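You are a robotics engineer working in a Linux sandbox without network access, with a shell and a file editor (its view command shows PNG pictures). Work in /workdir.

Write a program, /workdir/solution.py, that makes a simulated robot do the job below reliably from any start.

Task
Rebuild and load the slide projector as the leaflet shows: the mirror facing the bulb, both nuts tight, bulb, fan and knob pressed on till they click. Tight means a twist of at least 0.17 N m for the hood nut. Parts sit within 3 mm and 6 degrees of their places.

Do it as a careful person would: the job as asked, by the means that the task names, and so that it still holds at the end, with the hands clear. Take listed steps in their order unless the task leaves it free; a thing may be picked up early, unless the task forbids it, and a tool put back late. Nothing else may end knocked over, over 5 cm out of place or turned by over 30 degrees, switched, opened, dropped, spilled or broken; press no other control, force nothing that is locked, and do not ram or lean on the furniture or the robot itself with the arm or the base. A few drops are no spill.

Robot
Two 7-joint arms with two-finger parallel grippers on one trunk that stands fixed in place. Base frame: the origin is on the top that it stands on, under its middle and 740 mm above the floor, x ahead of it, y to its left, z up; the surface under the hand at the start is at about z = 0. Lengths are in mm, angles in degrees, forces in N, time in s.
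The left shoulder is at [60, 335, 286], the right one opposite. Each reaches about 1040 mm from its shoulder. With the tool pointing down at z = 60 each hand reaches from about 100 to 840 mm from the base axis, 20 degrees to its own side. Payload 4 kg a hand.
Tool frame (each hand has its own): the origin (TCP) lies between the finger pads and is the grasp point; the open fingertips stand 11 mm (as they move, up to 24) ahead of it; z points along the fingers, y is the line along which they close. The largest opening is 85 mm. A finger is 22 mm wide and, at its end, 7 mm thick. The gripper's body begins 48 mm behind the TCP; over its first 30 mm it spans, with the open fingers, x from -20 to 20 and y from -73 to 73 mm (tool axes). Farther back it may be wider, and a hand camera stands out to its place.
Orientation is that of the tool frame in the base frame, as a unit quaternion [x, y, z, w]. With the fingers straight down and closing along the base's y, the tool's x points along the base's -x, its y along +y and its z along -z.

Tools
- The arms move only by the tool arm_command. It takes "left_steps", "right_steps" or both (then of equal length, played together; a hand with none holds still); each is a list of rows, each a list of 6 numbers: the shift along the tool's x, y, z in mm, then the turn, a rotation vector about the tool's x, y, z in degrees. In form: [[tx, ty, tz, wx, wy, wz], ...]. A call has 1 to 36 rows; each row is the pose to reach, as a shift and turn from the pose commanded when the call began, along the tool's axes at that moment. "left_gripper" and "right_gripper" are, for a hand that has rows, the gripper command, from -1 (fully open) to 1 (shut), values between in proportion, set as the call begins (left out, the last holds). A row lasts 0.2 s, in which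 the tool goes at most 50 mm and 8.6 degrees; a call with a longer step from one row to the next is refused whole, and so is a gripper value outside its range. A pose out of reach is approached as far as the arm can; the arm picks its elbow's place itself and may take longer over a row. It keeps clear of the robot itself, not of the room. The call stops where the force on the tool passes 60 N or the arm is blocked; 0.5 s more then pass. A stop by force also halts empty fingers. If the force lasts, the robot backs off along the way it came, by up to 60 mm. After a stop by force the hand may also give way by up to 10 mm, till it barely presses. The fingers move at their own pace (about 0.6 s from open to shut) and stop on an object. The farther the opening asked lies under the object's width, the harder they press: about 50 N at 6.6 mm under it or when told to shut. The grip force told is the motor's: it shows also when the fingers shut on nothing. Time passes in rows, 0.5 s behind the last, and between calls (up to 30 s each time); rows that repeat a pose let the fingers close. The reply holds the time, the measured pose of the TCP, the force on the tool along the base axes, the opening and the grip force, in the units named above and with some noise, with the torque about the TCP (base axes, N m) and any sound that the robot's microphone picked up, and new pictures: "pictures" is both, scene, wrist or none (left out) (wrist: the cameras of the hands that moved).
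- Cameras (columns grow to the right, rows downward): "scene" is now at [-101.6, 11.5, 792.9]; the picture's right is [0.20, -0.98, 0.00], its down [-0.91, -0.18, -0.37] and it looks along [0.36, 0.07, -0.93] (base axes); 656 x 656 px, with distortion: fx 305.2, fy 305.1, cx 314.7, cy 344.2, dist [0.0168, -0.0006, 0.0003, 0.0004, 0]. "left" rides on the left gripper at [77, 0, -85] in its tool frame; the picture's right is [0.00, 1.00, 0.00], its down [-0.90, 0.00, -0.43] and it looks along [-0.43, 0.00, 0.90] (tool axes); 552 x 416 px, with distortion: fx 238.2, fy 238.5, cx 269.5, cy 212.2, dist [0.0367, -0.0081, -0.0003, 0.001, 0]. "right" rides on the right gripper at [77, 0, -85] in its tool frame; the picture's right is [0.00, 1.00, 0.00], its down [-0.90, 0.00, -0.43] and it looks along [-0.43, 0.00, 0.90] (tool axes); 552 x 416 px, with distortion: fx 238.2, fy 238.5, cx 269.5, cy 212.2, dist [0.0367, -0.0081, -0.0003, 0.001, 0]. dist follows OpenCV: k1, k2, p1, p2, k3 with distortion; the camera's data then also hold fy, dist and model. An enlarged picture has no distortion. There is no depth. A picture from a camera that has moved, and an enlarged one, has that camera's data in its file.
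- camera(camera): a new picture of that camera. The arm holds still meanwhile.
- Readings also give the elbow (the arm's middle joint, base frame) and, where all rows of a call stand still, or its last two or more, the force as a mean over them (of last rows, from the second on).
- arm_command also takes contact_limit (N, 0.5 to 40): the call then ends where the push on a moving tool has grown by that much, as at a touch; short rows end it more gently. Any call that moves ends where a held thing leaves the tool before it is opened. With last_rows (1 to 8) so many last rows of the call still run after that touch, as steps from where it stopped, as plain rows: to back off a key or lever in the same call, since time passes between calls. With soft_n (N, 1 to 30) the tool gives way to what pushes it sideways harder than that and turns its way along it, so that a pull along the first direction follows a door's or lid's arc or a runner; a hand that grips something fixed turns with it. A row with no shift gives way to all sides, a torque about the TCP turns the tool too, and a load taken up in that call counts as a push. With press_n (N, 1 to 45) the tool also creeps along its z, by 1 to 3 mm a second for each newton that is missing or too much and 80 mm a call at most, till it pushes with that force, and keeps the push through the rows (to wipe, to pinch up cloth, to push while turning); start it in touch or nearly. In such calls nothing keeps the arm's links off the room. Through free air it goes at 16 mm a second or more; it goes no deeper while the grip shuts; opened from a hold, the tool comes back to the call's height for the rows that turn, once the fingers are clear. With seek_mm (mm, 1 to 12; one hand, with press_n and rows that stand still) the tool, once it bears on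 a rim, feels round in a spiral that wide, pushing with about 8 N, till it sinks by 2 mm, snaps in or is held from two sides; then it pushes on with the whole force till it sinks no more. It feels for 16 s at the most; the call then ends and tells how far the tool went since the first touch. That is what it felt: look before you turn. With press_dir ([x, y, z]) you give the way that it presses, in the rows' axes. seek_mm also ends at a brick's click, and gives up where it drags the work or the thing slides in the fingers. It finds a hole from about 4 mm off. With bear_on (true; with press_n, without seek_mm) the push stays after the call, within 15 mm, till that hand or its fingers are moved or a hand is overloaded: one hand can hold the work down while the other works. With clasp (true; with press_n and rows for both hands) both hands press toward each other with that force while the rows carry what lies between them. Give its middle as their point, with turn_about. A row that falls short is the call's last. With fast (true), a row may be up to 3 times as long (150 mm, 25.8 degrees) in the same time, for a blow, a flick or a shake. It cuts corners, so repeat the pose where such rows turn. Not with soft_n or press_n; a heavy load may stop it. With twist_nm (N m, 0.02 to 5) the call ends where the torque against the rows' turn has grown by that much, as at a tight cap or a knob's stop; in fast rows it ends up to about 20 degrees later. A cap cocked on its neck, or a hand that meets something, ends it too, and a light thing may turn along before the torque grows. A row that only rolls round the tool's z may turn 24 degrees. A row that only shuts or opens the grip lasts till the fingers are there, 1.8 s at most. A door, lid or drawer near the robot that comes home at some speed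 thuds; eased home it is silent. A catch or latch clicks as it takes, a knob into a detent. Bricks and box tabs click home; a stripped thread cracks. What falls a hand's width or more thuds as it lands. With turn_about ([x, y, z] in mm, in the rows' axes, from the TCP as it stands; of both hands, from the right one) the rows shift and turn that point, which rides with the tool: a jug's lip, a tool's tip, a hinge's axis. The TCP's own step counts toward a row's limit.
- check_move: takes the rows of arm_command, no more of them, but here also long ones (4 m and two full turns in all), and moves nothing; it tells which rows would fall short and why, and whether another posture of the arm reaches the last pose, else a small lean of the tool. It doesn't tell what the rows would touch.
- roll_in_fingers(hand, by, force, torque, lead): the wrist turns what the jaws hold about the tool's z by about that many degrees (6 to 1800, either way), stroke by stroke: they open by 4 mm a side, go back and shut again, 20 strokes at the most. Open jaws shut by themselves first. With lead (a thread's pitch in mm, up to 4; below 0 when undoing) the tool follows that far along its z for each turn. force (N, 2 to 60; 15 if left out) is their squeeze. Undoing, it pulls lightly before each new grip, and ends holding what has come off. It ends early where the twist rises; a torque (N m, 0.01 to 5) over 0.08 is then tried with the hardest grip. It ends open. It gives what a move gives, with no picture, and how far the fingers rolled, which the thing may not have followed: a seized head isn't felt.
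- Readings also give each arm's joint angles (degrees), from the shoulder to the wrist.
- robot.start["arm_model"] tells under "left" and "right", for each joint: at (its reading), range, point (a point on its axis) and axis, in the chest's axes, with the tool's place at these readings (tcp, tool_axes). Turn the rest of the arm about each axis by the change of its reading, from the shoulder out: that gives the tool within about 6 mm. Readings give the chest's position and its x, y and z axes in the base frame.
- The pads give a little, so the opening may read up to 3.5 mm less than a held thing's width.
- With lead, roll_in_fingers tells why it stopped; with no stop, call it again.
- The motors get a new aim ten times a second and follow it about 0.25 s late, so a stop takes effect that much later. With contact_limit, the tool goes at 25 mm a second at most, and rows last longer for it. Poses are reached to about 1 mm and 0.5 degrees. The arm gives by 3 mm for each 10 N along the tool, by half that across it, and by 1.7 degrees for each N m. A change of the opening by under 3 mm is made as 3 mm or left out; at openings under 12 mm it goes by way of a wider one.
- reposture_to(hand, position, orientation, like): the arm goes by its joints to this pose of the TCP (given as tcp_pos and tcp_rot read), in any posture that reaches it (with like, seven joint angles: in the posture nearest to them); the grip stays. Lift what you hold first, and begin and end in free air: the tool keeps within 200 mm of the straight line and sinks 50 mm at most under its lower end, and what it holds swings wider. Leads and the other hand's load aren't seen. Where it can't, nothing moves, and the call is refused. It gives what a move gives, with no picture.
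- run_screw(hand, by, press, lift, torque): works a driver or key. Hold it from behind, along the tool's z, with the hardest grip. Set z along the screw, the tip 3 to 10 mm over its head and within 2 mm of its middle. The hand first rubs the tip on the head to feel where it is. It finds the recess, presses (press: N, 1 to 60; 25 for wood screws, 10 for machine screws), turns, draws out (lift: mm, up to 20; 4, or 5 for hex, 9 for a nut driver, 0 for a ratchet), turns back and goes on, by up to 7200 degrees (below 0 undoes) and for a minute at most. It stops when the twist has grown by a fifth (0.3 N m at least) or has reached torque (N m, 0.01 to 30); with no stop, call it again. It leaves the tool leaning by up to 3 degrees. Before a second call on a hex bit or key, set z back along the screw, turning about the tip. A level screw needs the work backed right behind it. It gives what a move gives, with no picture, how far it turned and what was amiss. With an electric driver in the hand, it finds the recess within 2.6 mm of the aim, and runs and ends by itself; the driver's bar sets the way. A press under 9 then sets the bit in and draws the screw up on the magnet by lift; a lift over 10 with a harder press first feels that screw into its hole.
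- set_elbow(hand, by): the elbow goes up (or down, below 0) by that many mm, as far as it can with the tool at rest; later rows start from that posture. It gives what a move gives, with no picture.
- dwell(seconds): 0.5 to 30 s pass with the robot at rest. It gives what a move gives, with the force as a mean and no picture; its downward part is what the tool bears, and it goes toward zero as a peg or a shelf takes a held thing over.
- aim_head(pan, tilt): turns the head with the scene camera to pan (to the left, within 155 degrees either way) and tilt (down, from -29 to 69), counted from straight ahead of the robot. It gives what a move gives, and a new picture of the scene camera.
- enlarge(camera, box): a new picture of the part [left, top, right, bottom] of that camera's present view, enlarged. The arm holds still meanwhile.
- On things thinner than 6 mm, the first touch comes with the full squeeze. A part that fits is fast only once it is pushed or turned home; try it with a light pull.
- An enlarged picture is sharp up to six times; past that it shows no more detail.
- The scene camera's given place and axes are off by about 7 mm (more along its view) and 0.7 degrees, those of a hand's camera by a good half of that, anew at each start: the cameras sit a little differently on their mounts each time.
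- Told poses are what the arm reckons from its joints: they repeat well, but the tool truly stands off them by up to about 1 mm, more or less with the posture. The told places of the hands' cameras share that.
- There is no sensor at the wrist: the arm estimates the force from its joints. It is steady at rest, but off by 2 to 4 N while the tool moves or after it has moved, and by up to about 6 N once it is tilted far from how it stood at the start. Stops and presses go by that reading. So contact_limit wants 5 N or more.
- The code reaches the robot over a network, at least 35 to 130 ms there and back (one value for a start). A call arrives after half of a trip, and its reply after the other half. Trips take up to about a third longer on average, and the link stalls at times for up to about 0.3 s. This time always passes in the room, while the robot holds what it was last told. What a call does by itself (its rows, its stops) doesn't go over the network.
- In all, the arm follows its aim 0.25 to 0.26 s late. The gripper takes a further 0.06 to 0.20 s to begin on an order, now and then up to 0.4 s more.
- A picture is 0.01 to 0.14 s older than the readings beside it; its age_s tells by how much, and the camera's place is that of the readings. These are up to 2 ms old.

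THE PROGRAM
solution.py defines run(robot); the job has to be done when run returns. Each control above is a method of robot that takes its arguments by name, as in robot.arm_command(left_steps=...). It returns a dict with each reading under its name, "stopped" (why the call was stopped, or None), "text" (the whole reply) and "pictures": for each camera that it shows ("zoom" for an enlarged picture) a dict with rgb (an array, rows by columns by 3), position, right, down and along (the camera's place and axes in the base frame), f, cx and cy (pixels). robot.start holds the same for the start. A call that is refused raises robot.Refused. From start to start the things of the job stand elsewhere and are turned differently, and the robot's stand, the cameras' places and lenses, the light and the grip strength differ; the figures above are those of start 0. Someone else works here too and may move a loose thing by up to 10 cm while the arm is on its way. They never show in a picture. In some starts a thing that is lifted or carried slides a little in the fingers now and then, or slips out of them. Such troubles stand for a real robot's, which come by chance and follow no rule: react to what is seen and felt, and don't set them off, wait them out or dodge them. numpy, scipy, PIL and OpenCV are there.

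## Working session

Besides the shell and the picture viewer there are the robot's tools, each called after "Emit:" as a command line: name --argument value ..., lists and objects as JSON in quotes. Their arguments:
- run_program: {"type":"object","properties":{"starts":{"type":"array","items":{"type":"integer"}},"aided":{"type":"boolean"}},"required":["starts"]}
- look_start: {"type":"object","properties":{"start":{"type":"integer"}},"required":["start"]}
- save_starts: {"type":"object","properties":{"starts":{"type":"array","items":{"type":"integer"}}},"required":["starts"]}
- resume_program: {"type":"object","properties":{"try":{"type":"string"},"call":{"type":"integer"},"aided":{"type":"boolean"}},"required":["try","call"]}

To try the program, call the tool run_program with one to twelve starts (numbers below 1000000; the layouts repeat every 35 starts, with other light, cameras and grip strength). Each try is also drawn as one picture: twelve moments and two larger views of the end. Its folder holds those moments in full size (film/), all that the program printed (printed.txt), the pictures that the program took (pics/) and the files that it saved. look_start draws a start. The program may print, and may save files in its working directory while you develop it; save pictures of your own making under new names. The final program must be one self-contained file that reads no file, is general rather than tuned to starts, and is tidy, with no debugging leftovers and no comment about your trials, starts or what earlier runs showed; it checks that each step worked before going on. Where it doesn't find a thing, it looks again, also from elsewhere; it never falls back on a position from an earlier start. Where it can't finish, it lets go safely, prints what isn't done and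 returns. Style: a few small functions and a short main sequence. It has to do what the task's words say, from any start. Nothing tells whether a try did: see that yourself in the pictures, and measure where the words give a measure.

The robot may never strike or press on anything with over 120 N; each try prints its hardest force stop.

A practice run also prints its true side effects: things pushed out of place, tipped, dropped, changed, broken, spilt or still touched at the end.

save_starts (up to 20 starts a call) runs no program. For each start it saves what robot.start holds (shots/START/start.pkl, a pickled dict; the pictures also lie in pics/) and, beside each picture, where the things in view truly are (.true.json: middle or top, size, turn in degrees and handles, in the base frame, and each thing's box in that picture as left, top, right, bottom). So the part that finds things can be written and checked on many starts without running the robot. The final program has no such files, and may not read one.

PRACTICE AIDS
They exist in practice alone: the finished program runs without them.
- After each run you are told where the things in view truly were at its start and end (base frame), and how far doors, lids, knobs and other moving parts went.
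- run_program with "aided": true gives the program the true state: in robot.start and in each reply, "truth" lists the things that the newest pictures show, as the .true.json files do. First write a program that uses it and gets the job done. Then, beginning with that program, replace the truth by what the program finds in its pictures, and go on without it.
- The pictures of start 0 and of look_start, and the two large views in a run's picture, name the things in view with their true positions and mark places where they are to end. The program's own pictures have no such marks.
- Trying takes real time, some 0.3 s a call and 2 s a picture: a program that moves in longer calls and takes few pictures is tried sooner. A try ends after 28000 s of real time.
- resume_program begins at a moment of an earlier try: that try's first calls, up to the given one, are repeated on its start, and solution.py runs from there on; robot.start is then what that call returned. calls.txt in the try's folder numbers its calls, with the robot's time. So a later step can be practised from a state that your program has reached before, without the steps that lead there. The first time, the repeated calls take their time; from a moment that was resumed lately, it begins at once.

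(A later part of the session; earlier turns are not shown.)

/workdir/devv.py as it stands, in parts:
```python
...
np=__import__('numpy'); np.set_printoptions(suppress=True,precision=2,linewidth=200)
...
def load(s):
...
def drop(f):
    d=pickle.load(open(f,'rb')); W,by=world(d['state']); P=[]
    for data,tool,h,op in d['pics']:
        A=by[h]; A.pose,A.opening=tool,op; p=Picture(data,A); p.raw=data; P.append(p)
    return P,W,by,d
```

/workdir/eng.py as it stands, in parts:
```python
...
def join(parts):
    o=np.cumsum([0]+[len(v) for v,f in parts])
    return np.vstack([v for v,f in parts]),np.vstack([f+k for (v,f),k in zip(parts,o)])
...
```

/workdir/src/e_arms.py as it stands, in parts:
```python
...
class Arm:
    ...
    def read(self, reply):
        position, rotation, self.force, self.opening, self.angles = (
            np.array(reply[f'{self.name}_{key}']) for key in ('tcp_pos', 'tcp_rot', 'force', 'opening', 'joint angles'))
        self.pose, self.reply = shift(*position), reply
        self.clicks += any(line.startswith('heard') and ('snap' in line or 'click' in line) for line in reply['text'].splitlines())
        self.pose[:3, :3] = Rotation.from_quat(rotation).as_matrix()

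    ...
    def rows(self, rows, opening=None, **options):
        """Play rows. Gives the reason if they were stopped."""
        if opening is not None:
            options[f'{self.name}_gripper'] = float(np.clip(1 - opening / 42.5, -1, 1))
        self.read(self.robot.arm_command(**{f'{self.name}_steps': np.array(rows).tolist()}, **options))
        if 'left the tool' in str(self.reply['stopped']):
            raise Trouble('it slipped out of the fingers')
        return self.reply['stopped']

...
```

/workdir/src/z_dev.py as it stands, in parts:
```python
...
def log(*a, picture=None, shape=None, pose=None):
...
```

View /workdir/start0/pics/000_scene.png

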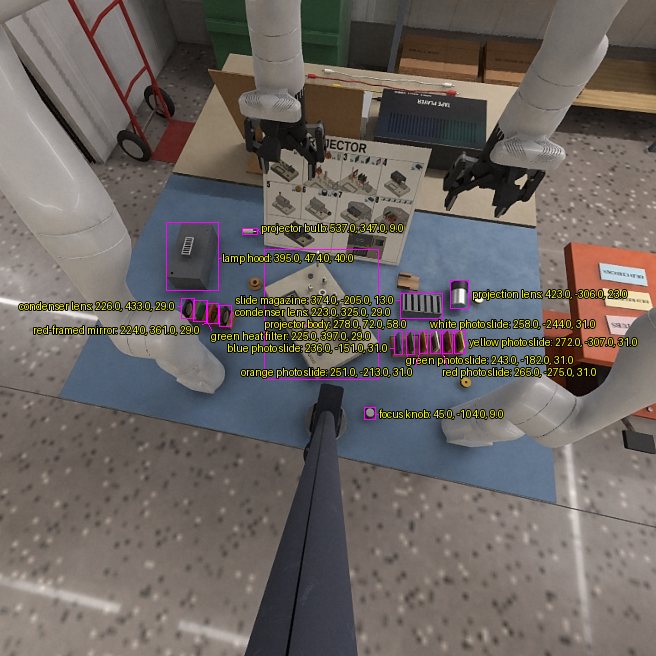

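```bash
cd /workdir; ./sm 020; ./sm 021 | cut -c1-900; ls runs/021_start40; ls runs/020_start9 | head -40; nproc; free -g
```

```text
020_start0  #48| fan:l6 g1.8 p16:1.0 p30:0.1! i1.26/-0.1 #69| bulb:l3 <<the left arm fell short>> #77|
020_start1  #48| fan:l0 g0.3 p16:1.5 p30:0.3! i1.13/-0.0 #69| bulb:r10* bulb:l1 g6.1 g6.3 g0.3 p16:2.1 p30:1.0! i0.58/-0.9 #114| mirr:r21 g-0.9 i1.15/-0.6 #132| rear:l16 g17.4 g-0.8 i0.75/-0.6 #154| heat:l16 g18.9 g8.6 p16:0.4 i0.87/-1.4 #179| fron:r21 g-0.6 i0.99/-0.3 #196| hood:l7 hood:l7 g6.8 p16:-0.7 i1.19/-0.9 #220| rear:r0 g6.0 g-0.4 R890 R900 R373 i0.99/-0.2 #248| fron:r0 g0.2 R900 R900 R321 i1.11/0.8 #270| knob:r0 g1.4 p16:0.7 p30:-0.1! i1.15/1.1 #292| lens:r0 g0.0 i1.04/-0.1 #309| maga:l0 <<it slipped out of the fingers>> #317|
020_start3  #48| fan:l2 g1.8 p16:0.2 p30:-1.1! i1.08/-0.1 #70| bulb:r15* bulb:l1 g6.2 g-0.3 p16:-0.3 p30:-1.6! i0.71/-0.7 #112| mirr:l30 g-1.6 i1.01/-0.4 #128| rear:l30 g-0.1 i0.64/-0.5 #144| heat:l14 g-0.5 i1.07/-0.5 #160| fron:l14 g-0.6 i0.87/-0.3 #176| hood:l0 hood:l4 g1.3 i1.00/0.5 #195| rear:r2 g-0.8 R910 R720 R516 i1.04/-1.1 #218| fron:r0 g0.0 R850 R900 R424 i1.10/-0.2 #241| knob:r0 g1.3 p16:1.6 p30:0.5! i1.13/1.0 #262| lens:r7 g0.7 i0.91/0.5 #278| maga:r0 g3.2 i0.94/1.3 #294| whit:l0 g1.1 i0.55/-0.3 #311| blue:l0 g0.9 i0.49/0.1 #327| yell:l0 g22.9 g1.2 i0.79/0.3 #348| gree:l0 g1.6 i0.62/-0.2 #364| red:l0 g1.1 i0.61/0.7 #380| oran:l0 g1.3 i0.69/-0.2 #396|
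020_start4  #48| fan:l4 g1.7 p16:0.5 p30:-0.6! i1.10/-0.1 #69| bulb:r15* bulb:l1 g5.7 g-1.6 i0.61/-1.7 #105| mirr:r29 g-2.1 i1.11/-0.3 #123| rear:l30 g-0.3 i0.57/-0.5 #140| heat:l16 g-0.3 i1.02/-0.1 #156| fron:l23 g-0.5 i1.03/-0.6 #172| hood:l0 hood:l9 g0.4 i1.09/0.1 #191| rear:r0 <<it slipped out of the fingers>> #199| #201| fron:r0 g6.0 g-0.0 R940 R900 R296 i1.15/0.0 #228| knob:r0 g1.3 p16:1.0 p30:0.0! i1.13/1.0 #249| lens:r7 g-0.7 i0.80/0.4 #265| maga:l0 <<it slipped out of the fingers>> #272|
020_start6  #47| fan:l2 g1.2 p16:-0.5 p30:-1.7! i1.13/0.7 #69| bulb:r13* bulb:l1 <<the left arm fell short>> #90|
020_start7  #48| fan:l0 g1.4 p16:1.9 p30:0.7! i1.23/0.8 #69| bulb:l0 g6.9 g-0.0 p16:0.3! i0.65/-1.0 #97| mirr:l35 g18.2 g18.7 g-1.1 i0.94/-0.1 #122| rear:l28 g-0.6 i0.90/-0.7 #139| heat:l14 g0.2 i1.03/0.0 #155| fron:l14 g-3.1 i1.05/-0.4 #171| hood:l0 hood:l7 g-1.5 i1.10/-1.9 #189| rear:l0 g-1.1 R970 R900 R295 i1.04/-2.4 #211| fron:r2 g-0.1 R880 R900 R373 i1.22/0.3 #234| knob:r0 g9.7 g10.1 g11.0 g10.8 g11.1 g10.5 g11.0 g10.8 g10.9 g11.0 g10.7 g9.3 <<the knob does not go in>> #282|
020_start8  #47| fan:l0 g1.2 p16:0.8 p30:-0.1! i1.16/0.0 #68| bulb:l0 g6.5 g6.6 g6.8 g6.7 g6.4 g6.5 g6.8 g6.5 g6.5 g0.1 p16:0.7 p30:-0.3! i0.60/-1.0 #121| mirr:l25 g19.0 g-0.6 i1.15/-0.5 #142| rear:l18 g-1.0 i0.86/2.9 p16:-0.5 i0.73/-0.7 #164| heat:l18 g-0.8 i1.02/-0.2 #180| fron:l18 g18.7 g-0.8 i0.91/-0.8 #201| hood:l7 g-0.4 i1.06/-0.6 #217| rear:l0 g-0.1 R940 R900 R322 i1.18/-0.4 #239| fron:l0 g-0.2 R980 R900 R269 i1.12/-0.3 #262| knob:r0 g1.5 p16:1.0 p30:-0.2! i1.11/1.2 #284| lens:r0 g-0.0 i0.99/-0.3 #300| maga:r0 g5.3 i0.89/-1.8 #316| whit:l0 <<the left arm was stopped: stopped in row 4 (left hand): the force on t>> #328|
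020_start9  #48| fan:r4 g9.7 g1.4 p16:0.6 p30:-0.6! i1.10/0.0 #77| bulb:l15* bulb:r1 g-0.1 p16:0.2 p30:0.2 p40:-1.1! i0.69/-0.8 #112| mirr:r28 g-1.0 i1.09/-0.6 #128| rear:l16 g-0.7 i1.07/-0.3 #145| heat:l16 g-0.2 i1.03/-0.1 #161| fron:r14 g-1.3 i0.74/-0.2 #178| hood:l0 g-0.1 i1.07/-0.3 #196| rear:r0 g7.2 g0.1 R920 R900 R321 i0.86/0.2 #224| fron:r4 g0.0 R900 R900 R360 i1.16/0.0 #246| knob:r0 g1.4 p16:0.7 p30:-0.4! i1.11/1.6 #267| lens:r2 g-0.2 i0.98/-0.3 #283| maga:r0 g2.6 i0.88/2.3 p16:-0.3 i1.03/1.4 #306| whit:l0 g21.5 g21.4 g21.3 g21.4 g-0.1 i0.37/-0.4 #337| blue:l0 g21.6 g21.3 g21.5 g21.5 g-0.3 i0.25/-0.5 #367| yell:l0 g21.0 g21.4 g21.5 g21.6 g-0.4 i0.34/0.2 #397| gree:l0 g21.2 g21.5 g21.3 g21.2 g-0.4 i0.45/13.4 p16:-0.4 i0.65/0.9 #433| red:l0 g21.6 g21.2 g21.5 g21.5 g-0.3 i0.29/14.1 p16:-0.3 i0.52/-0.1 #469| oran:l0 g21.2 g20.9 g20.9 g21.0 g-0.7 i0.54/-0.2 #499|
021_start0  #48| fan:l6 g1.9 g1.7 g1.8 g2.1 p16:1.5 p30:1.4 p40:0.4! i0.99/0.0 #108| bulb:l3 g-0.7 g-0.8 g-1.1 g-0.7 p16:0.4 p30:-0.3! i0.76/-0.8 #148| mirr:r29 g-1.4 g-1.1 g-1.2 g-1.8 i1.07/-0.5 #184| rear:l32 g0.4 g-0.3 g-0.3 g-0.1 i0.52/-0.1 #219| heat:l16 g0.5 g1.1 g-0.9 g-0.1 i0.96/0.2 #254| fron:l18 g-0.2 i1.01/-0.6 #270| hood:l7 <<it slipped out of the fingers>>
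021_start6  #47| fan:l2 g1.3 g0.4 g0.9 g0.9 p16:-1.6! i1.17/0.9 #95| bulb:r13* bulb:l1 g0.8 g0.6 g0.6 g0.8 p16:-1.8! i0.20/-0.0 #147| mirr:l30 g-1.7 g-1.5 g-1.5 g-1.1 i0.80/0.0 #181| rear:r35 g-1.5 g-1.6 g-2.4 g-3.1 i0.57/0.0 #216| heat:r14 g16.9 g-0.5 g-0.2 g-0.1 i1.06/-0.1 #251| fron:r14 g-0.9 i0.99/-0.2 #267| hood:l0 g1.1 g-0.3 g0.5 g-0.0 i0.88/1.1 #302| rear:l0 g-0.9 g-1.2 g-1.5 g-1.3 R950 R900 R296 i0.34/-0.0 #343| fron:l0 g-0.1 g-0.1 g-1.1 g-0.6 R900 R900 R322 i1.30/0.7 #384| knob:r4 g1.5 g1.5 g1.6 g1.8 p16:0.9 p30:-0.0! i1.14/1.1 #425| lens:r0 g-0.1 g-2.0 g0.0 g0.0 i1.07/0.6 #458| maga:r0 g-0.1 g-0.0 g-1.2 g1.5 i0.86/-1.9 #493| whit:r2 g21.3 g-0.3 g-0.2 g-0.6 i0.75/-0.7 #526| blue:l0 g1.1 g0.7 g1.0 g1.3 i0.83/0.0 #560| yell:r4 g-0.4 i0.74/-0.4 #578| gree:l0 g1.3 i0.61/-0.2 #597| red:l1 g0.7 i0.65/-0.4 #614| oran:l1 g0.0 i0.71/-0.0 #630|
021_start7  #48| fan:l0 g0.8 g1.6 g0.2 g0.6 p16:1.7 p30:0.4! i1.19/0.1 #98| bulb:l0 g-5.6 g-6.1 g-20.0 g-3.9 p16:-15.8 p30:-30.1 p40:-38.1 i0.18/5.6 p16:-16.6 p30:-30.1 p40:-37.2 i0.11/0.5 #147| mirr:l35 g-3.0 g-2.5 g-3.6 g-3.4 i0.87/0.0 #183| rear:l28 g-1.2 g-0.9 g-2.0 g-2.4 i0.83/-0.7 #218| heat:l14 <<it slipped out of the fingers>> #232| fron:l0 g24.6 g24.4 <<the front condenser does not go in>>
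021_start8  #47| fan:l0 g0.9 g0.5 g0.4 g0.8 p16:0.5 p30:-0.5! i1.23/-0.0 #109| bulb:l0 <<the bulb is not where it was>> #112| mirr:l25 g-0.0 g-1.0 g16.7 g-1.0 i0.99/-0.6 #146| rear:l4 g-0.2 g-0.3 g-0.4 g-1.6 i0.94/0.3 #181| heat:l18 g7.0 g6.2 g8.1 g8.0 p16:-0.8 i0.98/-0.7 #220| fron:l4 <<it slipped out of the fingers>> #227| hood:l7 g-0.7 g-0.4 g-0.3 g-0.5 i1.06/-0.7 #258| rear:l0 g-0.8 g-0.7 g0.2 <<the left arm did not get there: stopped in row 4 (left hand): the forc>>
021_start9  #48| fan:l6 g0.9 g1.1 g1.2 g1.7 p16:1.0 p30:-0.4! i1.25/-0.2 #97| bulb:l15* bulb:r1 g-0.1 g-0.6 g-0.6 g-0.3 p16:0.2 p30:-0.5! i0.60/-0.8 #150| mirr:r28 <<the right arm did not get there: it fell short>> #152| rear:l16 g-0.6 g-1.2 g-0.9 g-1.2 i0.86/-0.6 #189| heat:l16 g16.8 g-0.4 g-0.3 g-0.6 i1.04/-0.5 #224| fron:r14 g-0.6 i0.76/-0.4 #244| hood:l0 g0.0 g-0.7 g0.0 g-0.1 i1.10/-0.2 #279| rear:r4 <<the right arm did not get there: it fell short>>
021_start37  #47|
021_start38 
021_start40  #48| mirr:l2 rear:l2 heat:l2 fron:l2 fan:r4 <<the right arm did not get there: it fell short>> bulb:l0 rear:r0 <<the rear nut is not in the fingers>> knob:r0 lens:r7 whit:r4 <<the right arm did not get there: it fell short>> blue:l0 <<the left arm did not get there: it fell short>> yell:r13 <<the left arm did not get there: it fell short>> gree:l0 <<the left arm did not get there: it fell short>> maga:l0 <<the left arm did not get there: it fell short>> hood:l0 <<the left arm did not get there: it fell short>>
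021_start45  #48| mirr:l37 rear:l0 heat:l2 fron:l4 fan:l0 bulb:r15* rear:l0 knob:r0 lens:r0 whit:l0 blue:l2 <<the left arm did not get there: it fell short>> yell:l0 gree:l0 maga:r4 hood:l7
021_start46  #48| mirr:r29 rear:l2 heat:l2 fron:l2 fan:l2 <<the left arm did not get there: it fell short>> bulb:l4 <<the left arm did not get there: it fell short>> rear:l2 <<it slipped out of the fingers>> knob:r0 lens:r7 whit:r0 blue:l0 yell:r0 gree:l0 maga:r0 hood:l0
calls.txt
dbg
drop_bulb.pkl
drop_front_condenser.pkl
drop_heat_filter.pkl
drop_knob.pkl
drop_lens.pkl
drop_mirror.pkl
drop_mirror0.pkl
drop_rear_condenser.pkl
film
film.png
log.txt
pics
printed.txt
solution.py
state_ready.pkl
calls.txt
dbg
film
film.png
log.txt
pics
printed.txt
solution.py
state_blue_slide.pkl
state_bulb.pkl
state_fan.pkl
state_front_condenser.pkl
state_front_nut.pkl
state_green_slide.pkl
state_heat_filter.pkl
state_hood.pkl
state_knob.pkl
state_lens.pkl
state_magazine.pkl
state_mirror.pkl
state_orange_slide.pkl
state_ready.pkl
state_rear_condenser.pkl
state_rear_nut.pkl
state_red_slide.pkl
state_white_slide.pkl
state_yellow_slide.pkl
2
               total        used        free      shared  buff/cache   available
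Mem:               3           0           3           0           0           3
Swap:              0           0           0
```

```bash
cd /workdir; for r in 020_start0 020_start6 021_start9 021_start45 021_start46; do echo == $r; grep -n -B9 -m2 'Traceback' runs/$r/log.txt | grep '#' | sed -e 's/arm_command //; s/  */ /g' | cut -c1-260 | tail -9; done; python3 - <<'E'
import pickle
d=pickle.load(open('/workdir/shots/0/start.pkl','rb'))
print([j['range'] for j in d['arm_model']['left']['joints']] if 'joints' in d['arm_model']['left'] else d['arm_model']['left'])
E
```

```text
== 020_start0
74- #70 t=210.9 left 36 [ -52.4 -328.4 60.5 -15. 32.4 47.8] {'left_gripper': 0.2705882352941177} -> [529.2, 420.2, 108.2] F[-1.9, -1.2, 0.0] o31.0 q[-53 52 -39 89 -4 58 109] 
76- #72 t=213.0 left 6 [13.4 1. 78. 0.6 -0. -0.8] -> [534.7, 364.6, 52.1] F[-3.5, -0.5, -1.0] o31.0 q[-48 56 -38 95 -4 45 107] 
77- #73 t=215.0 left 7 [-14.4 -0.1 20.5 0.1 0.1 -0. ] {'contact_limit': 8} -> [534.6, 364.8, 26.5] F[-1.4, 0.5, -0.1] o31.0 q[-47 59 -37 95 -3 42 108] 
78- #74 t=216.4 left 3 [0. 0. 0. 0. 0. 0.] {'left_gripper': 1.0} -> [534.7, 364.9, 26.7] F[-0.9, 0.5, 0.2] o17.6 q[-47 59 -37 95 -3 42 108] 
79- #75 t=217.7 left 4 [ 17.2 0.1 -24.6 -0. 0. -0. ] -> [534.5, 364.7, 56.9] F[-2.3, 0.4, -0.7] o17.6 q[-48 56 -39 95 -4 45 106] 
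80- #76 t=225.6 left 36 [287. 213.5 57.1 -12.8 -83.2 -35.5] -> [359.8, 70.3, 174.9] F[0.1, -1.2, 2.4] o17.6 q[ 37 60 -11 56 7 117 4] 
81- #77 t=226.9 left 3 [37.7 6.7 25.5 4.2 -2. -5. ] -> [357.1, 64.4, 175.8] F[-1.3, -2.7, 0.3] o17.6 q[ 48 60 10 56 -3 117 12] ['left hand out of reach, approached as far as the arm can: row 1 (row 1: joint 6 at its end (1 is at the shoulder); short by 6.0 mm 
== 020_start6
88- #82 t=253.7 right 25 [-160. 333.8 -317.4 1.9 11.5 17.7] -> [301.7, -600.9, 400.9] F[0.8, -0.2, -0.5] o25.2 q[-32 6 20 83 -2 91 3] 
89- #83 t=261.9 left 36 [-324.7 734.4 77.9 -18. 43.4 58.2] {'left_gripper': 0.2705882352941177} -> [629.4, -134.5, 323.9] F[-2.5, 1.1, 1.2] o30.8 q[ 57 38 10 65 33 48 -53] 
90- #84 t=265.3 left 14 [-230.8 229. 58.3 -17.4 1.3 9.1] {'left_gripper': 0.2705882352941177} -> [468.5, -312.6, 97.9] F[-1.2, 0.9, 0.2] o30.8 q[ 79 56 22 78 40 17 -78] 
92- #86 t=267.8 left 7 [15.7 1. 82.4 0.3 0.1 -0.3] -> [527.7, -348.6, 50.5] F[-0.9, -0.5, 0.1] o30.8 q[ 70 66 15 62 38 21 -71] 
93- #87 t=269.6 left 6 [-17.6 -0.7 17.6 0.3 0.1 -0.3] {'contact_limit': 8} -> [528.0, -348.2, 25.2] F[-0.8, 0.5, -0.1] o30.8 q[ 71 69 17 61 38 19 -74] 
94- #88 t=271.2 left 3 [0. 0. 0. 0. 0. 0.] {'left_gripper': 1.0} -> [528.3, -348.3, 25.5] F[-1.1, -0.1, -0.1] o17.6 q[ 71 69 18 62 38 18 -74] 
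95- #89 t=272.6 left 4 [ 21.2 0.3 -21.2 -0. -0. -0. ] -> [527.8, -348.6, 56.3] F[-1.4, 0.0, 0.0] o17.6 q[ 71 66 16 62 38 21 -72] 
96- #90 t=277.9 left 30 [-167.1 -237.9 -279.4 0.3 -89.6 -17.9] -> [417.4, 9.3, 279.4] F[0.8, -0.2, -3.1] o17.6 q[ 36 50 -10 43 3 117 -36] ['left hand out of reach, approached as far as the arm can: row 22 (row 22: joint 6 at its end (1 is at the shoulder); sho
== 021_start9
194- #151 t=414.0 right 17 [ 176.1 -210.4 19.6 0. -0.3 -40.5] {'right_gripper': -0.388235294117647} -> [310.5, 262.2, 162.4] F[2.5, 0.8, -1.2] o59.2 q[ 48 79 -103 48 -90 -107 175] ['right hand out of reach, approached as far as the arm can: row 13 (row 13: joi
422- #280 t=714.4 left 26 [ -54.2 -550.3 -203.7 1.1 -2.4 -47. ] -> [299.2, 600.2, 398.2] F[1.2, -0.9, 1.5] o31.3 q[-22 6 31 84 -3 91 5] 
423- #281 t=718.2 right 14 [-193.5 -139.6 278.3 -10.3 -23.9 -45.9] {'right_gripper': 0.11764705882352944} -> [274.8, -363.5, 120.3] F[2.1, 1.0, -0.9] o38.0 q[ -52 50 -73 121 -142 -74 134] 
425- #283 t=721.1 set_elbow right {'by': 99.46311834471099} -> [274.8, -363.6, 120.0] F[-0.1, -1.2, -1.6] o38.0 q[ -25 28 -24 122 -168 -59 170] 
426- #284 t=723.3 right 8 [-9.3 1. 76.6 -0.7 0.1 -0.9] -> [233.7, -363.4, 54.1] F[2.8, 2.9, -1.5] o38.0 q[ -33 39 -36 132 -150 -46 150] 
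427- #285 t=725.1 right 6 [10.5 -0.2 22.2 0.1 -0.2 -0.3] {'contact_limit': 8} -> [234.2, -363.2, 29.8] F[1.4, 0.3, 0.3] o38.0 q[ -32 44 -36 132 -143 -43 144] 
428- #286 t=726.7 right 3 [0. 0. 0. 0. 0. 0.] {'right_gripper': 1.0} -> [234.3, -363.2, 29.8] F[1.6, 0.2, 0.1] o23.9 q[ -32 44 -36 132 -143 -43 144] 
429- #287 t=728.4 right 5 [-12.7 0.1 -27.2 -0. -0. 0. ] -> [234.1, -363.4, 60.5] F[1.8, 2.4, -1.7] o23.9 q[ -36 40 -41 132 -148 -48 148] 
430- #288 t=732.2 right 21 [ 145.5 -389.9 -204.8 -44.7 0.4 -96.3] -> [465.9, -110.8, 151.8] F[-0.4, -0.8, -1.2] o23.9 q[ 5 75 -92 79 -107 -118 175] ['right hand out of reach, approached as far as the arm can: row 15 (row 15: joint 6, 7 at its end (1 is at the 
== 021_start45
250- #237 t=876.7 left 6 [ 4.9 0.2 24.5 -0. -0.1 0.2] {'contact_limit': 8} -> [85.8, -69.9, 64.1] F[-0.4, 0.3, 0.1] o63.2 q[ 87 39 7 103 -12 50 -15] 
251- #238 t=878.3 left 3 [0. 0. 0. 0. 0. 0.] {'left_gripper': 1.0} -> [85.8, -69.9, 64.2] F[-0.3, 0.4, 0.3] o49.9 q[ 87 39 7 103 -12 50 -15] 
252- #239 t=879.7 left 4 [ -6.2 -0.1 -29.3 0. -0. 0. ] -> [85.4, -69.7, 93.6] F[-0.8, -0.4, -0.1] o49.9 q[ 87 36 7 102 -11 54 -16] 
253- #240 t=880.8 left 2 [ 0. 0. 0. -0. 0. 0.] -> [85.4, -69.8, 93.6] F[-0.8, -0.5, -0.1] o49.9 q[ 87 36 7 102 -11 54 -16] 
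254- #241 t=882.2 left 4 [ 2. -62.1 -15.4 1.3 1. 7.4] {'left_gripper': -0.7647058823529411} -> [140.2, -40.1, 108.7] F[-0.3, -0.2, -2.5] o75.5 q[ 81 32 7 106 -7 54 -5] 
255- #242 t=904.0 left 36 [ -39.7 -105.8 -53.6 -25.2 30.8 72.4] {'left_gripper': -1.0} -> [224.2, 30.8, 168.6] F[0.5, -0.1, -2.6] o85.1 q[ 18 30 -22 111 -24 60 113] 
256- #243 t=906.0 left 7 [ -6.6 -5.6 -17.2 4.8 4.9 12.6] {'left_gripper': -1.0} -> [240.3, 34.8, 177.9] F[-0.2, -0.4, -1.9] o85.1 q[ 10 30 -25 112 -28 60 131] 
257- #245 t=914.1 left 36 [105.4 48.6 88.4 -0.7 -54.1 -71.4] {'left_gripper': -1.0} -> [98.9, 1.4, 178.3] F[1.5, 0.5, -0.5] o85.1 q[75 33 -2 95 -6 81 6] 
258- #246 t=917.7 left 36 [-205. 200.8 -460.9 29.6 28.1 -60.1] {'left_gripper': -1.0} -> [64.7, -16.9, 386.8] F[-0.5, -0.2, -1.4] o85.1 q[ 92 26 2 66 1 117 -27] ['left hand out of reach, approached as far as the arm can: row 15 (row 15: joint 6 at its end (1 i
== 021_start46
164- #146 t=546.0 left 36 [-101.9 175.9 -243.9 45.2 73.6 157.8] -> [113.7, 258.0, 321.2] F[-0.9, -2.6, -0.2] o17.5 q[ -2 4 -13 120 -11 102 -102] 
165- #147 t=549.1 left 12 [-66.1 51.6 32.3 18.2 -21.2 -62.2] -> [128.9, 190.8, 263.6] F[-2.0, -0.7, 0.7] o17.5 q[ -4 15 -1 132 -27 86 -149] 
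166- #148 t=550.9 left 6 [-74. 48.6 50.1 6.9 -3.2 -17.5] {'left_gripper': -0.0117647058823529} -> [145.8, 173.8, 164.7] F[-2.5, -2.5, 0.7] o43.2 q[ -6 34 2 138 -36 66 -149] ['heard: thud']
167- #149 t=570.8 left 36 [-34.5 -1.2 -57.9 -6.2 12.8 147.5] {'left_gripper': -1.0} -> [205.4, 203.7, 170.3] F[-2.5, -3.5, -0.9] o85.2 q[-30 38 -37 124 -14 66 -37] ['heard: crash']
168- #150 t=578.7 left 36 [ 40.2 17.5 -63.2 16.4 -6.1 149.2] {'left_gripper': -1.0} -> [275.7, 234.4, 176.2] F[-1.4, -1.7, 1.3] o85.2 q[-42 64 -83 110 24 82 63] 
169- #151 t=581.7 left 12 [-10.9 -11.2 -16.5 -1.4 -3.4 41.9] {'left_gripper': -1.0} -> [297.4, 241.5, 178.0] F[-0.3, -2.2, 0.3] o85.2 q[-40 74 -95 106 33 92 92] 
170- #153 t=585.2 set_elbow left {'by': 236.74973748575607} -> [297.3, 241.5, 178.1] F[-0.2, -1.4, 0.3] o85.2 q[-17 34 -28 107 -5 78 150] 
171- #154 t=593.1 left 36 [119.7 -62.1 100.5 -11.7 -47.4 -82.1] {'left_gripper': -1.0} -> [172.6, 129.3, 177.9] F[-1.0, 0.9, -0.1] o85.2 q[ 50 30 -10 108 0 80 25] 
172- #155 t=598.4 left 36 [-251.2 288.2 -411.4 32.2 12.1 -62.6] {'left_gripper': -1.0} -> [92.1, 99.9, 391.9] F[-1.6, -1.4, -0.8] o85.2 q[ 91 15 5 85 4 118 -39] ['left hand out of reach, approached as far as the arm can: row 23 (row 23: joint 6 at its end (1 i
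{'at': [-4.3, 16.08, -37.74, 84.37, 9.84, 82.91, 146.41], 'range': [[-175.0, 175.0], [-126.0, 126.0], [-175.0, 175.0], [2.0, 145.0], [-175.0, 175.0], [-117.0, 117.0], [-175.0, 175.0]], 'point': [[60.0, 330.0, -128.3], [59.6, 335.4, 0.0], [117.2, 346.1, 202.2], [171.9, 345.1, 405.4], [340.9, 225.5, 380.7], [428.4, 167.2, 367.6], [428.3, 167.1, 200.2]], 'axis': [[0.0, 0.0, -1.0], [-0.075, 0.9972, 0.0], [0.2761, 0.0208, 0.9609], [0.5271, 0.8327, -0.1695], [0.8269, -0.5486, -0.1236], [0.5528, 0.8333, 0.0001], [-0.0001, 0.0001, -1.0]], 'slides': [False, False, False, False, False, False, False], 'tcp': [428.3, 167.1, 58.1], 'tool_axes': [[-1.0, -0.0005, 0.0001], [-0.0005, 1.0, 0.0001], [-0.0001, 0.0001, -1.0]]}
```

```bash
cd /workdir; grep -h '^dropped' runs/021_start4{0,5,6}/log.txt | cut -c1-200; cat mont.py; cat > t18.py <<'E'
from devv import *
ims=[]
for s,n in [(45,'mirror'),(45,'rear_condenser'),(45,'heat_filter'),(46,'mirror'),(46,'front_condenser'),(46,'heat_filter'),(45,'white_slide'),(45,'yellow_slide'),(46,'blue_slide'),(46,'green_slide'),(46,'white_slide'),(45,'green_slide')]:
    try: P,W,by,d=drop(f'runs/021_start{s}/drop_{n}.pkl')
    except Exception as e: print(s,n,e); continue
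    ims.append(P[0].raw['rgb'][...,::-1])
import itertools
rows=[np.hstack(ims[i:i+3]) for i in range(0,len(ims)-2,3)]
cv2.imwrite('tmp/m.jpg',np.vstack(rows))
E
python3 t18.py
```

```text
dropped mirror [248.54 375.92  58.9 ] [([248.0, 376.0, 29.0], 0, -112.0)] 
dropped rear condenser [350.47 153.21  99.15] [([343.0, 137.0, 71.0], 0, -165.0), ([235.0, 343.0, 29.0], 0, -112.0)] 
dropped heat filter [261.41 410.12  59.71] [([261.0, 410.0, 29.0], 0, -111.0)] 
dropped front condenser [279.01 122.68 100.79] [([343.0, 137.0, 71.0], 0, -165.0), ([278.0, 121.0, 47.0], 91, -94.0)] 
dropped bulb [286.02 150.25  68.82] [([289.0, 165.0, 9.0], 90, -99.0)] 
dropped knob [266.52  77.68  99.02] [] 
dropped lens [ 406.54 -401.05   52.2 ] [([398.0, -412.0, 23.0], 36, -75.0)] 
dropped mirror [361.43 246.06  98.75] [([362.0, 239.0, 23.0], 8, 130.0)] 
dropped rear condenser [393.84 296.42  99.99] [([391.0, 327.0, 5.0], 90, -118.0), ([238.0, 366.0, 29.0], 0, -122.0)] 
dropped heat filter [384.37 258.55 118.93] [([409.0, 267.0, 6.0], 90, -38.0)] 
dropped front condenser [336.04 242.61  85.76] [([390.0, 328.0, 5.0], 89, -43.0), ([309.0, 250.0, 9.0], 90, -165.0)] 
dropped fan [389.64 183.81 128.93] [([448.0, 149.0, 15.0], 127, 177.0)] 
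dropped bulb [135.93  38.4   39.08] [([140.0, 16.0, 9.0], 90, 168.0)] 
dropped rear nut [379.23  22.74 108.58] [] 
dropped knob [ 397.82 -162.48   72.63] [] 
dropped lens [370.31 -29.63 128.77] [([276.0, -229.0, 23.0], 8, 84.0)] 
dropped white slide [241.03 -21.65  93.93] [([245.0, 12.0, 42.0], 90, -172.0)] 
dropped yellow slide [279.07  46.11 113.23] [([276.0, 90.0, 42.0], 90, -74.0)] 
dropped green slide [259.44  66.83 113.75] [([315.0, 80.0, 54.0], 76, 0.0)] 
dropped magazine [ 204.19 -403.3    30.74] [([202.0, -406.0, 13.0], 0, 165.0)] 
dropped hood [493.76 377.05  29.89] [([490.0, 350.0, 40.0], 0, -98.0)] 
dropped mirror [240.58 350.28  89.48] [([231.0, 289.0, 3.0], 90, -21.0)] 
dropped rear condenser [243.94 348.75  58.  ] [([249.0, 456.0, 29.0], 0, -93.0), ([244.0, 348.0, 29.0], 0, -94.0)] 
dropped heat filter [263.41 395.87  63.3 ] [([265.0, 396.0, 43.0], 0, -84.0)] 
dropped front condenser [259.98 445.55  59.51] [([264.0, 441.0, 43.0], 0, -99.0), ([244.0, 348.0, 29.0], 0, -94.0)] 
dropped knob [ 432.99 -107.3    79.99] [] 
dropped lens [462.44  42.61  53.69] [([449.0, 49.0, 23.0], 30, 99.0)] 
dropped white slide [281.11 -39.69 106.4 ] [([253.0, -69.0, 25.0], 90, -22.0)] 
dropped blue slide [ 299.49 -204.68   59.08] [([301.0, -204.0, 33.0], 6, -73.0)] 
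dropped yellow slide [288.03 -34.43 108.26] [([222.0, -138.0, 2.0], 90, -53.0)] 
dropped green slide [ 309.06 -234.6    59.04] [([309.0, -234.0, 31.0], 1, -73.0)] 
dropped magazine [ 501.34 -281.89   30.73] [([504.0, -282.0, 13.0], 0, 83.0)] 
dropped hood [549.93 369.06  29.42] [([545.0, 366.0, 40.0], 0, -155.0)] 
import sys,cv2,numpy as np
def mont(ims,out,cols=3,scale=1.0,labels=None):
    h=max(i.shape[0] for i in ims); w=max(i.shape[1] for i in ims)
    rows=(len(ims)+cols-1)//cols
    G=np.zeros((rows*h,cols*w,3),np.uint8)
    for k,i in enumerate(ims):
        y,x=k//cols*h,k%cols*w
        G[y:y+i.shape[0],x:x+i.shape[1]]=i
        if labels: cv2.putText(G,str(labels[k]),(x+4,y+18),0,0.6/scale if scale<1 else 0.6,(0,255,255),1 if scale>=1 else 2)
    if scale!=1: G=cv2.resize(G,None,fx=scale,fy=scale,interpolation=cv2.INTER_AREA if scale<1 else cv2.INTER_CUBIC)
    cv2.imwrite(out,G)
if __name__=='__main__':
    out,cols,scale=sys.argv[1],int(sys.argv[2]),float(sys.argv[3])
    fs=sys.argv[4:]
    mont([cv2.imread(f) for f in fs],out,cols,scale,[f.split('/')[-1][:-4] for f in fs])
```

View /workdir/tmp/m.jpg

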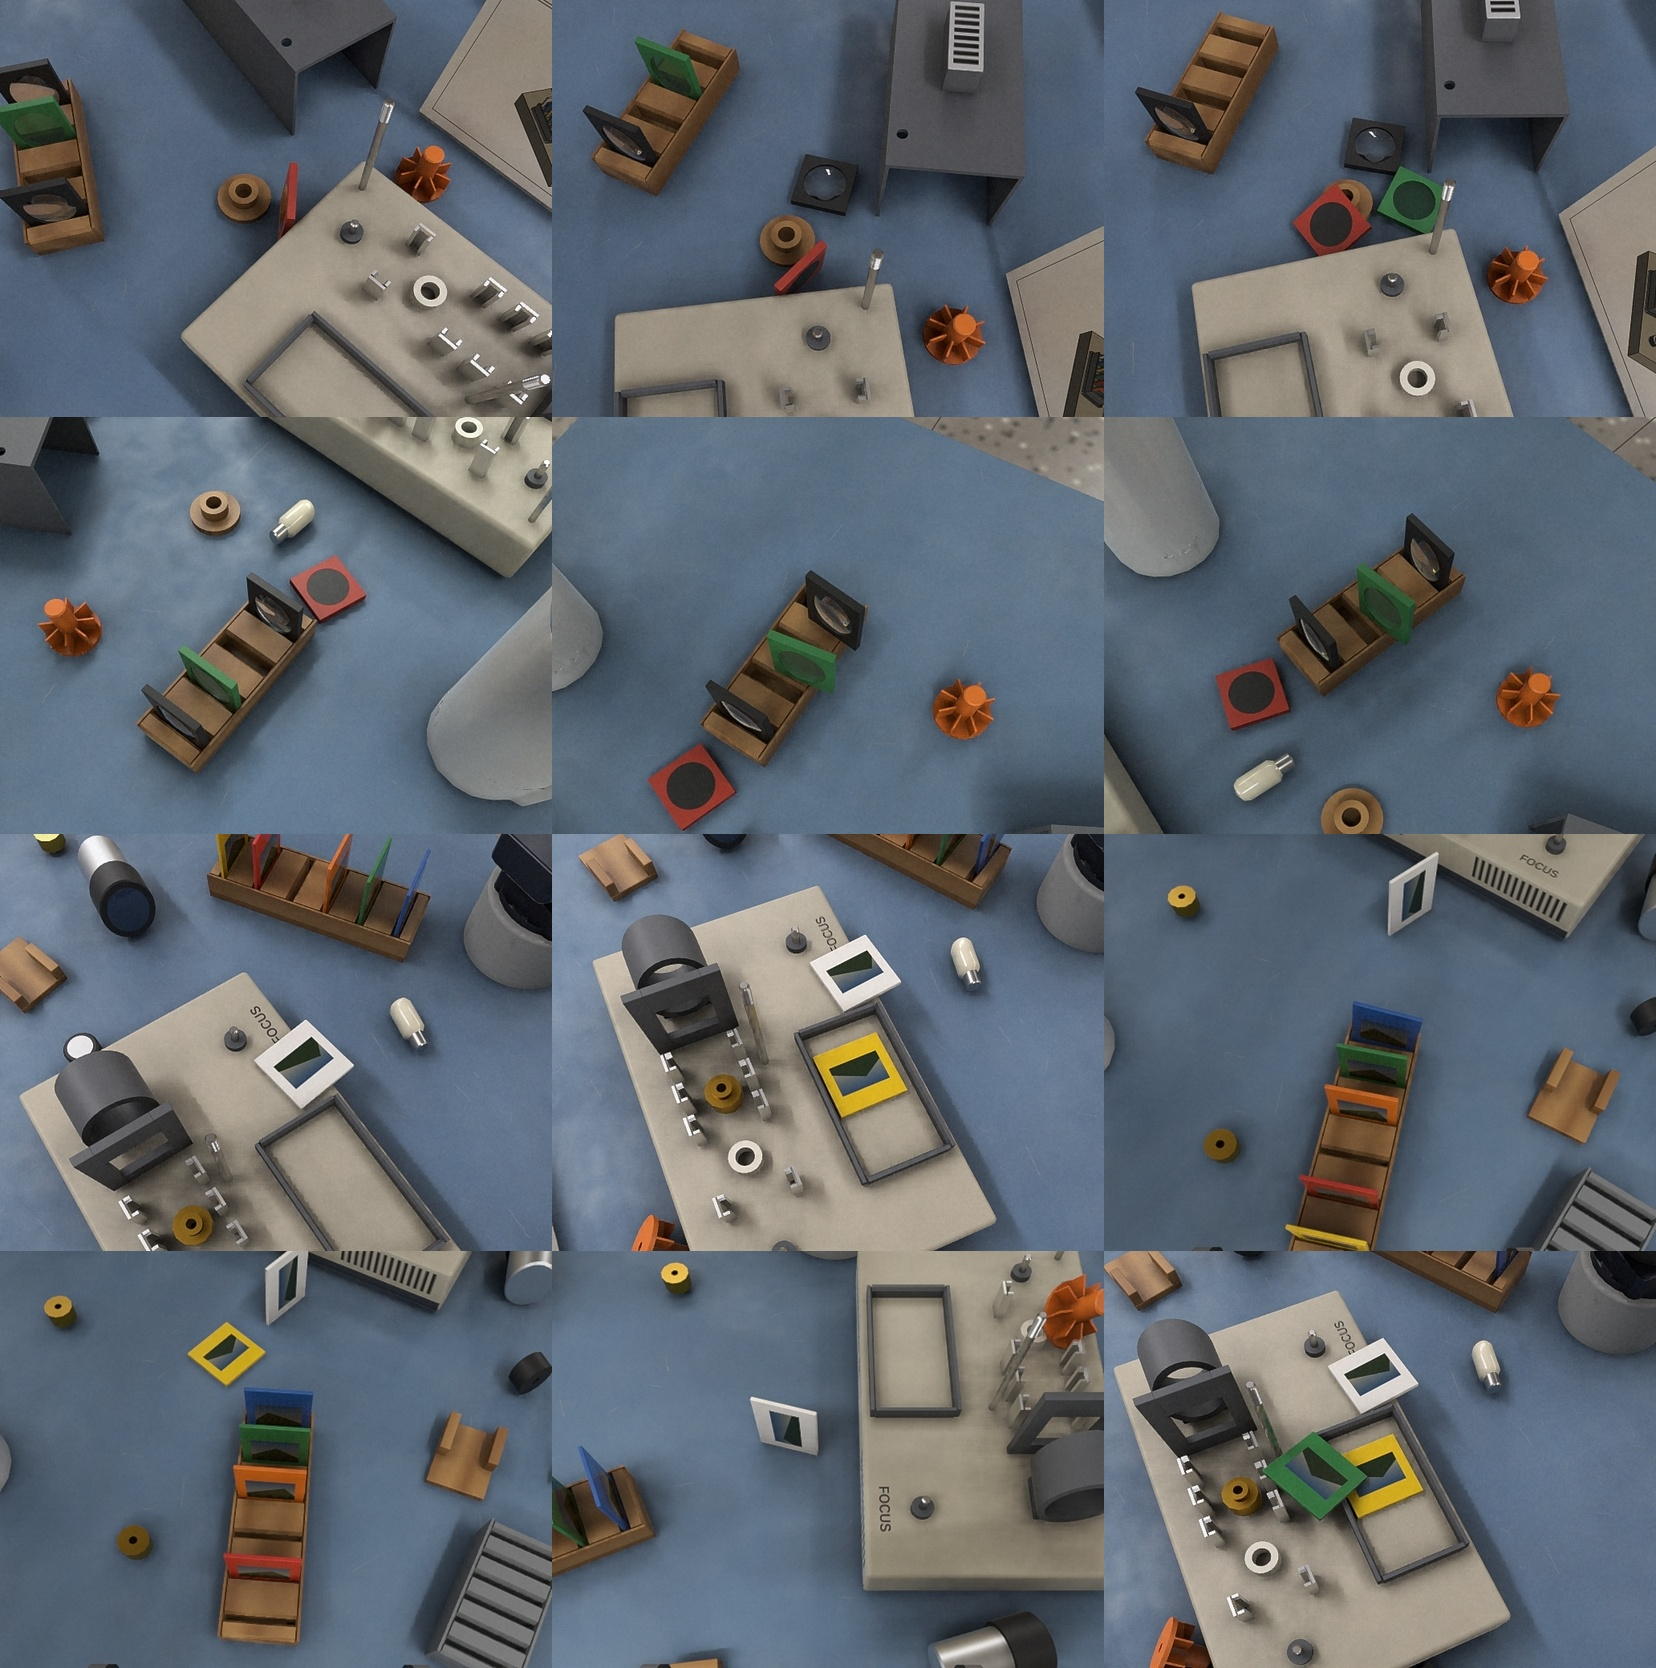

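```bash
cd /workdir; python3 - <<'E'
import glob,re,numpy as np
for f in sorted(glob.glob('runs/02[01]_start?/log.txt')):
    L=open(f).read().split('\n'); out=[]; n=0
    for i,l in enumerate(L):
        if l.startswith('held'):
            m=re.match(r'held (.*?) (\d\.\d\d) \[(.*?)\] (\S+)',l); ch=np.array(m[3].split(),float); n+=1
            if np.linalg.norm(ch[:3])>2.2 or abs(ch[3:]).max()>4 or float(m[2])<.5: out.append(f"{m[1][:9]} {m[2]} {ch[[0,2,4]].round(0).astype(int)}")
    print(f[5:15],n,'; '.join(out))
E
for r in 020_start1 020_start4 021_start0 021_start7 021_start8; do echo == $r; grep -B2 'left the tool' runs/$r/log.txt | sed -e 's/arm_command //; s/  */ /g' | cut -c1-330; done
```

```text
020_start0 2 
020_start1 27 bulb 0.53 [ 1  0 -5]; front con 0.78 [0 3 0]; lens 0.82 [-1  0 -4]
020_start3 39 
020_start4 23 bulb 0.53 [ 1  0 -5]
020_start6 3 
020_start7 23 
020_start8 29 
020_start9 45 
021_start0 27 
021_start6 76 bulb 0.52 [ 1  0 -5]; heat filt 0.42 [ 0  0 -6]; rear nut 0.26 [0 2 0]; rear nut 0.27 [0 0 0]; rear nut 0.25 [0 0 0]
021_start7 25 bulb 0.38 [-3  1 -7]; bulb 0.33 [ 0  0 -1]; bulb 0.24 [-2  1  0]; bulb 0.29 [0 0 0]; bulb 0.32 [-2  1 -1]; mirror 0.80 [-1  7  0]; heat filt 0.82 [0 5 0]
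021_start8 30 mirror 0.87 [0 0 5]; hood 0.83 [3 1 0]
021_start9 28 heat filt 0.75 [ 0  0 -5]
== 020_start1
 #315 t=1095.8 left 3 [0. 0. 0. 0. 0. 0.] {'left_gripper': 1.0} -> [432.2, 19.4, 38.0] F[-1.7, 0.3, -1.2] o57.2 q[43 43 5 98 -6 39 47] 
 #316 t=1097.3 left 5 [ -0. 0. -30. 0. 0. 0.] -> [432.0, 19.3, 68.2] F[-1.3, 0.4, -1.2] o57.2 q[43 40 5 97 -5 43 46] 
 #317 t=1098.8 left 15 [-92. 275.1 -56.1 -0. -0. 6.4] -> [423.1, 17.6, 172.1] F[1.4, -0.5, 0.3] o2.4 q[45 30 7 92 -4 58 45] ['stopped in row 4 (left hand): the held thing left the tool; the commanded pose is now the measured one']
== 020_start4
 #197 t=501.3 right 3 [0. 0. 0. 0. 0. 0.] {'right_gripper': 1.0} -> [461.9, -82.4, 28.5] F[-0.1, 2.5, -0.8] o24.7 q[ 37 43 8 101 -9 36 14] 
 #198 t=502.7 right 4 [ 0. 0.1 -30. -0. -0. 0. ] -> [461.5, -82.9, 58.5] F[-0.8, 2.3, -1.8] o24.7 q[ 37 40 8 101 -8 40 14] 
 #199 t=504.3 right 10 [ 29.7 -108.6 -124.4 0. 0. -6.1] -> [458.1, -61.7, 163.1] F[-1.1, 0.3, -0.5] o0.0 q[40 31 9 92 -6 57 10] ['stopped in row 5 (right hand): the held thing left the tool; the commanded pose is now the measured one']
--
 #270 t=815.4 left 7 [ 0.5 -0.1 25.1 0.1 -0.1 0.1] {'contact_limit': 8} -> [310.9, -168.2, 38.8] F[0.0, -0.6, 2.3] o70.3 q[ 55 51 -14 81 15 50 -12] 
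 #271 t=817.0 left 3 [0. 0. 0. 0. 0. 0.] {'left_gripper': 1.0} -> [310.7, -168.5, 39.2] F[0.2, 0.4, 4.1] o57.1 q[ 55 51 -14 81 15 50 -12] 
 #272 t=818.4 left 4 [ -0. -0.1 -30. -0. 0. -0. ] -> [310.2, -168.0, 68.0] F[1.1, -0.6, 0.6] o26.9 q[ 55 48 -15 80 14 53 -12] ['stopped in row 4 (left hand): the held thing left the tool; the commanded pose is now the measured one']
== 021_start0
 #275 t=664.8 left 3 [0. 0. 0. 0. 0. 0.] {'left_gripper': 1.0} -> [394.5, 474.7, 88.7] F[-2.2, 0.4, -0.8] o24.1 q[-15 27 11 120 -9 34 26] 
 #276 t=666.1 left 4 [ 0.1 0. -30. 0. -0. 0. ] -> [394.8, 473.5, 118.7] F[-3.0, 1.2, -3.4] o24.1 q[-14 23 12 118 -8 39 24] 
 #277 t=668.6 left 25 [-99.6 387.1 -64.9 -0.6 -0. 146. ] -> [431.3, 340.8, 189.4] F[-0.3, 0.2, -0.3] o0.0 q[ -2 17 0 110 0 53 43] ['stopped in row 10 (left hand): the held thing left the tool; the commanded pose is now the measured one']
== 021_start7
 #229 t=564.4 left 4 [-3.6 -0.6 9.9 -0.1 -0.1 0.1] {'contact_limit': 8} -> [325.4, 184.2, 132.0] F[-0.5, 0.2, -1.9] o5.9 q[ 32 15 4 128 -1 37 -31] 
 #230 t=566.0 left 17 [ 0.5 0.3 30.3 -0.1 -0.1 0.1] {'contact_limit': 6} -> [325.8, 183.9, 127.1] F[-0.8, 1.1, -0.5] o5.9 q[ 32 16 4 128 -1 36 -31] ["stopped in row 5 (left hand): the force on the tool changed by as much as was asked; the commanded pose now lies on the row's line, as far along as the tool got"]
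 #231 t=580.8 left 2 [0. 0. 0. 0. 0. 0.] {'press_n': 11, 'seek_mm': 4, 'press_dir': [-0.006072707425915596, -0.0003138469331117364, 0.9999815116914024]} -> [321.3, 182.4, 121.3] F[-0.1, 0.8, -2.6] o0.0 q[ 33 16 4 129 -1 35 -33] ['the left tool went since the first touch: [-4.9, -1.4, -5.6]', 'stopped in row 2 (left hand): the he
== 021_start8
 #224 t=579.1 left 6 [10.3 0.6 22.5 0. -0.1 -0.1] {'contact_limit': 8} -> [170.6, 434.8, 65.0] F[0.3, -0.8, 0.7] o18.7 q[-21 30 15 138 -1 37 17] 
 #225 t=580.5 left 3 [0. 0. 0. 0. 0. 0.] {'left_gripper': 1.0} -> [170.6, 434.9, 64.9] F[0.4, -0.8, 0.9] o5.9 q[-21 30 15 138 -1 37 17] 
 #226 t=582.2 left 5 [-12.6 -0. -27.2 -0. 0. -0. ] -> [170.3, 434.8, 94.9] F[0.0, -0.9, -1.5] o0.0 q[-20 24 17 137 0 44 16] ['stopped in row 5 (left hand): the held thing left the tool; the commanded pose is now the measured one']
```

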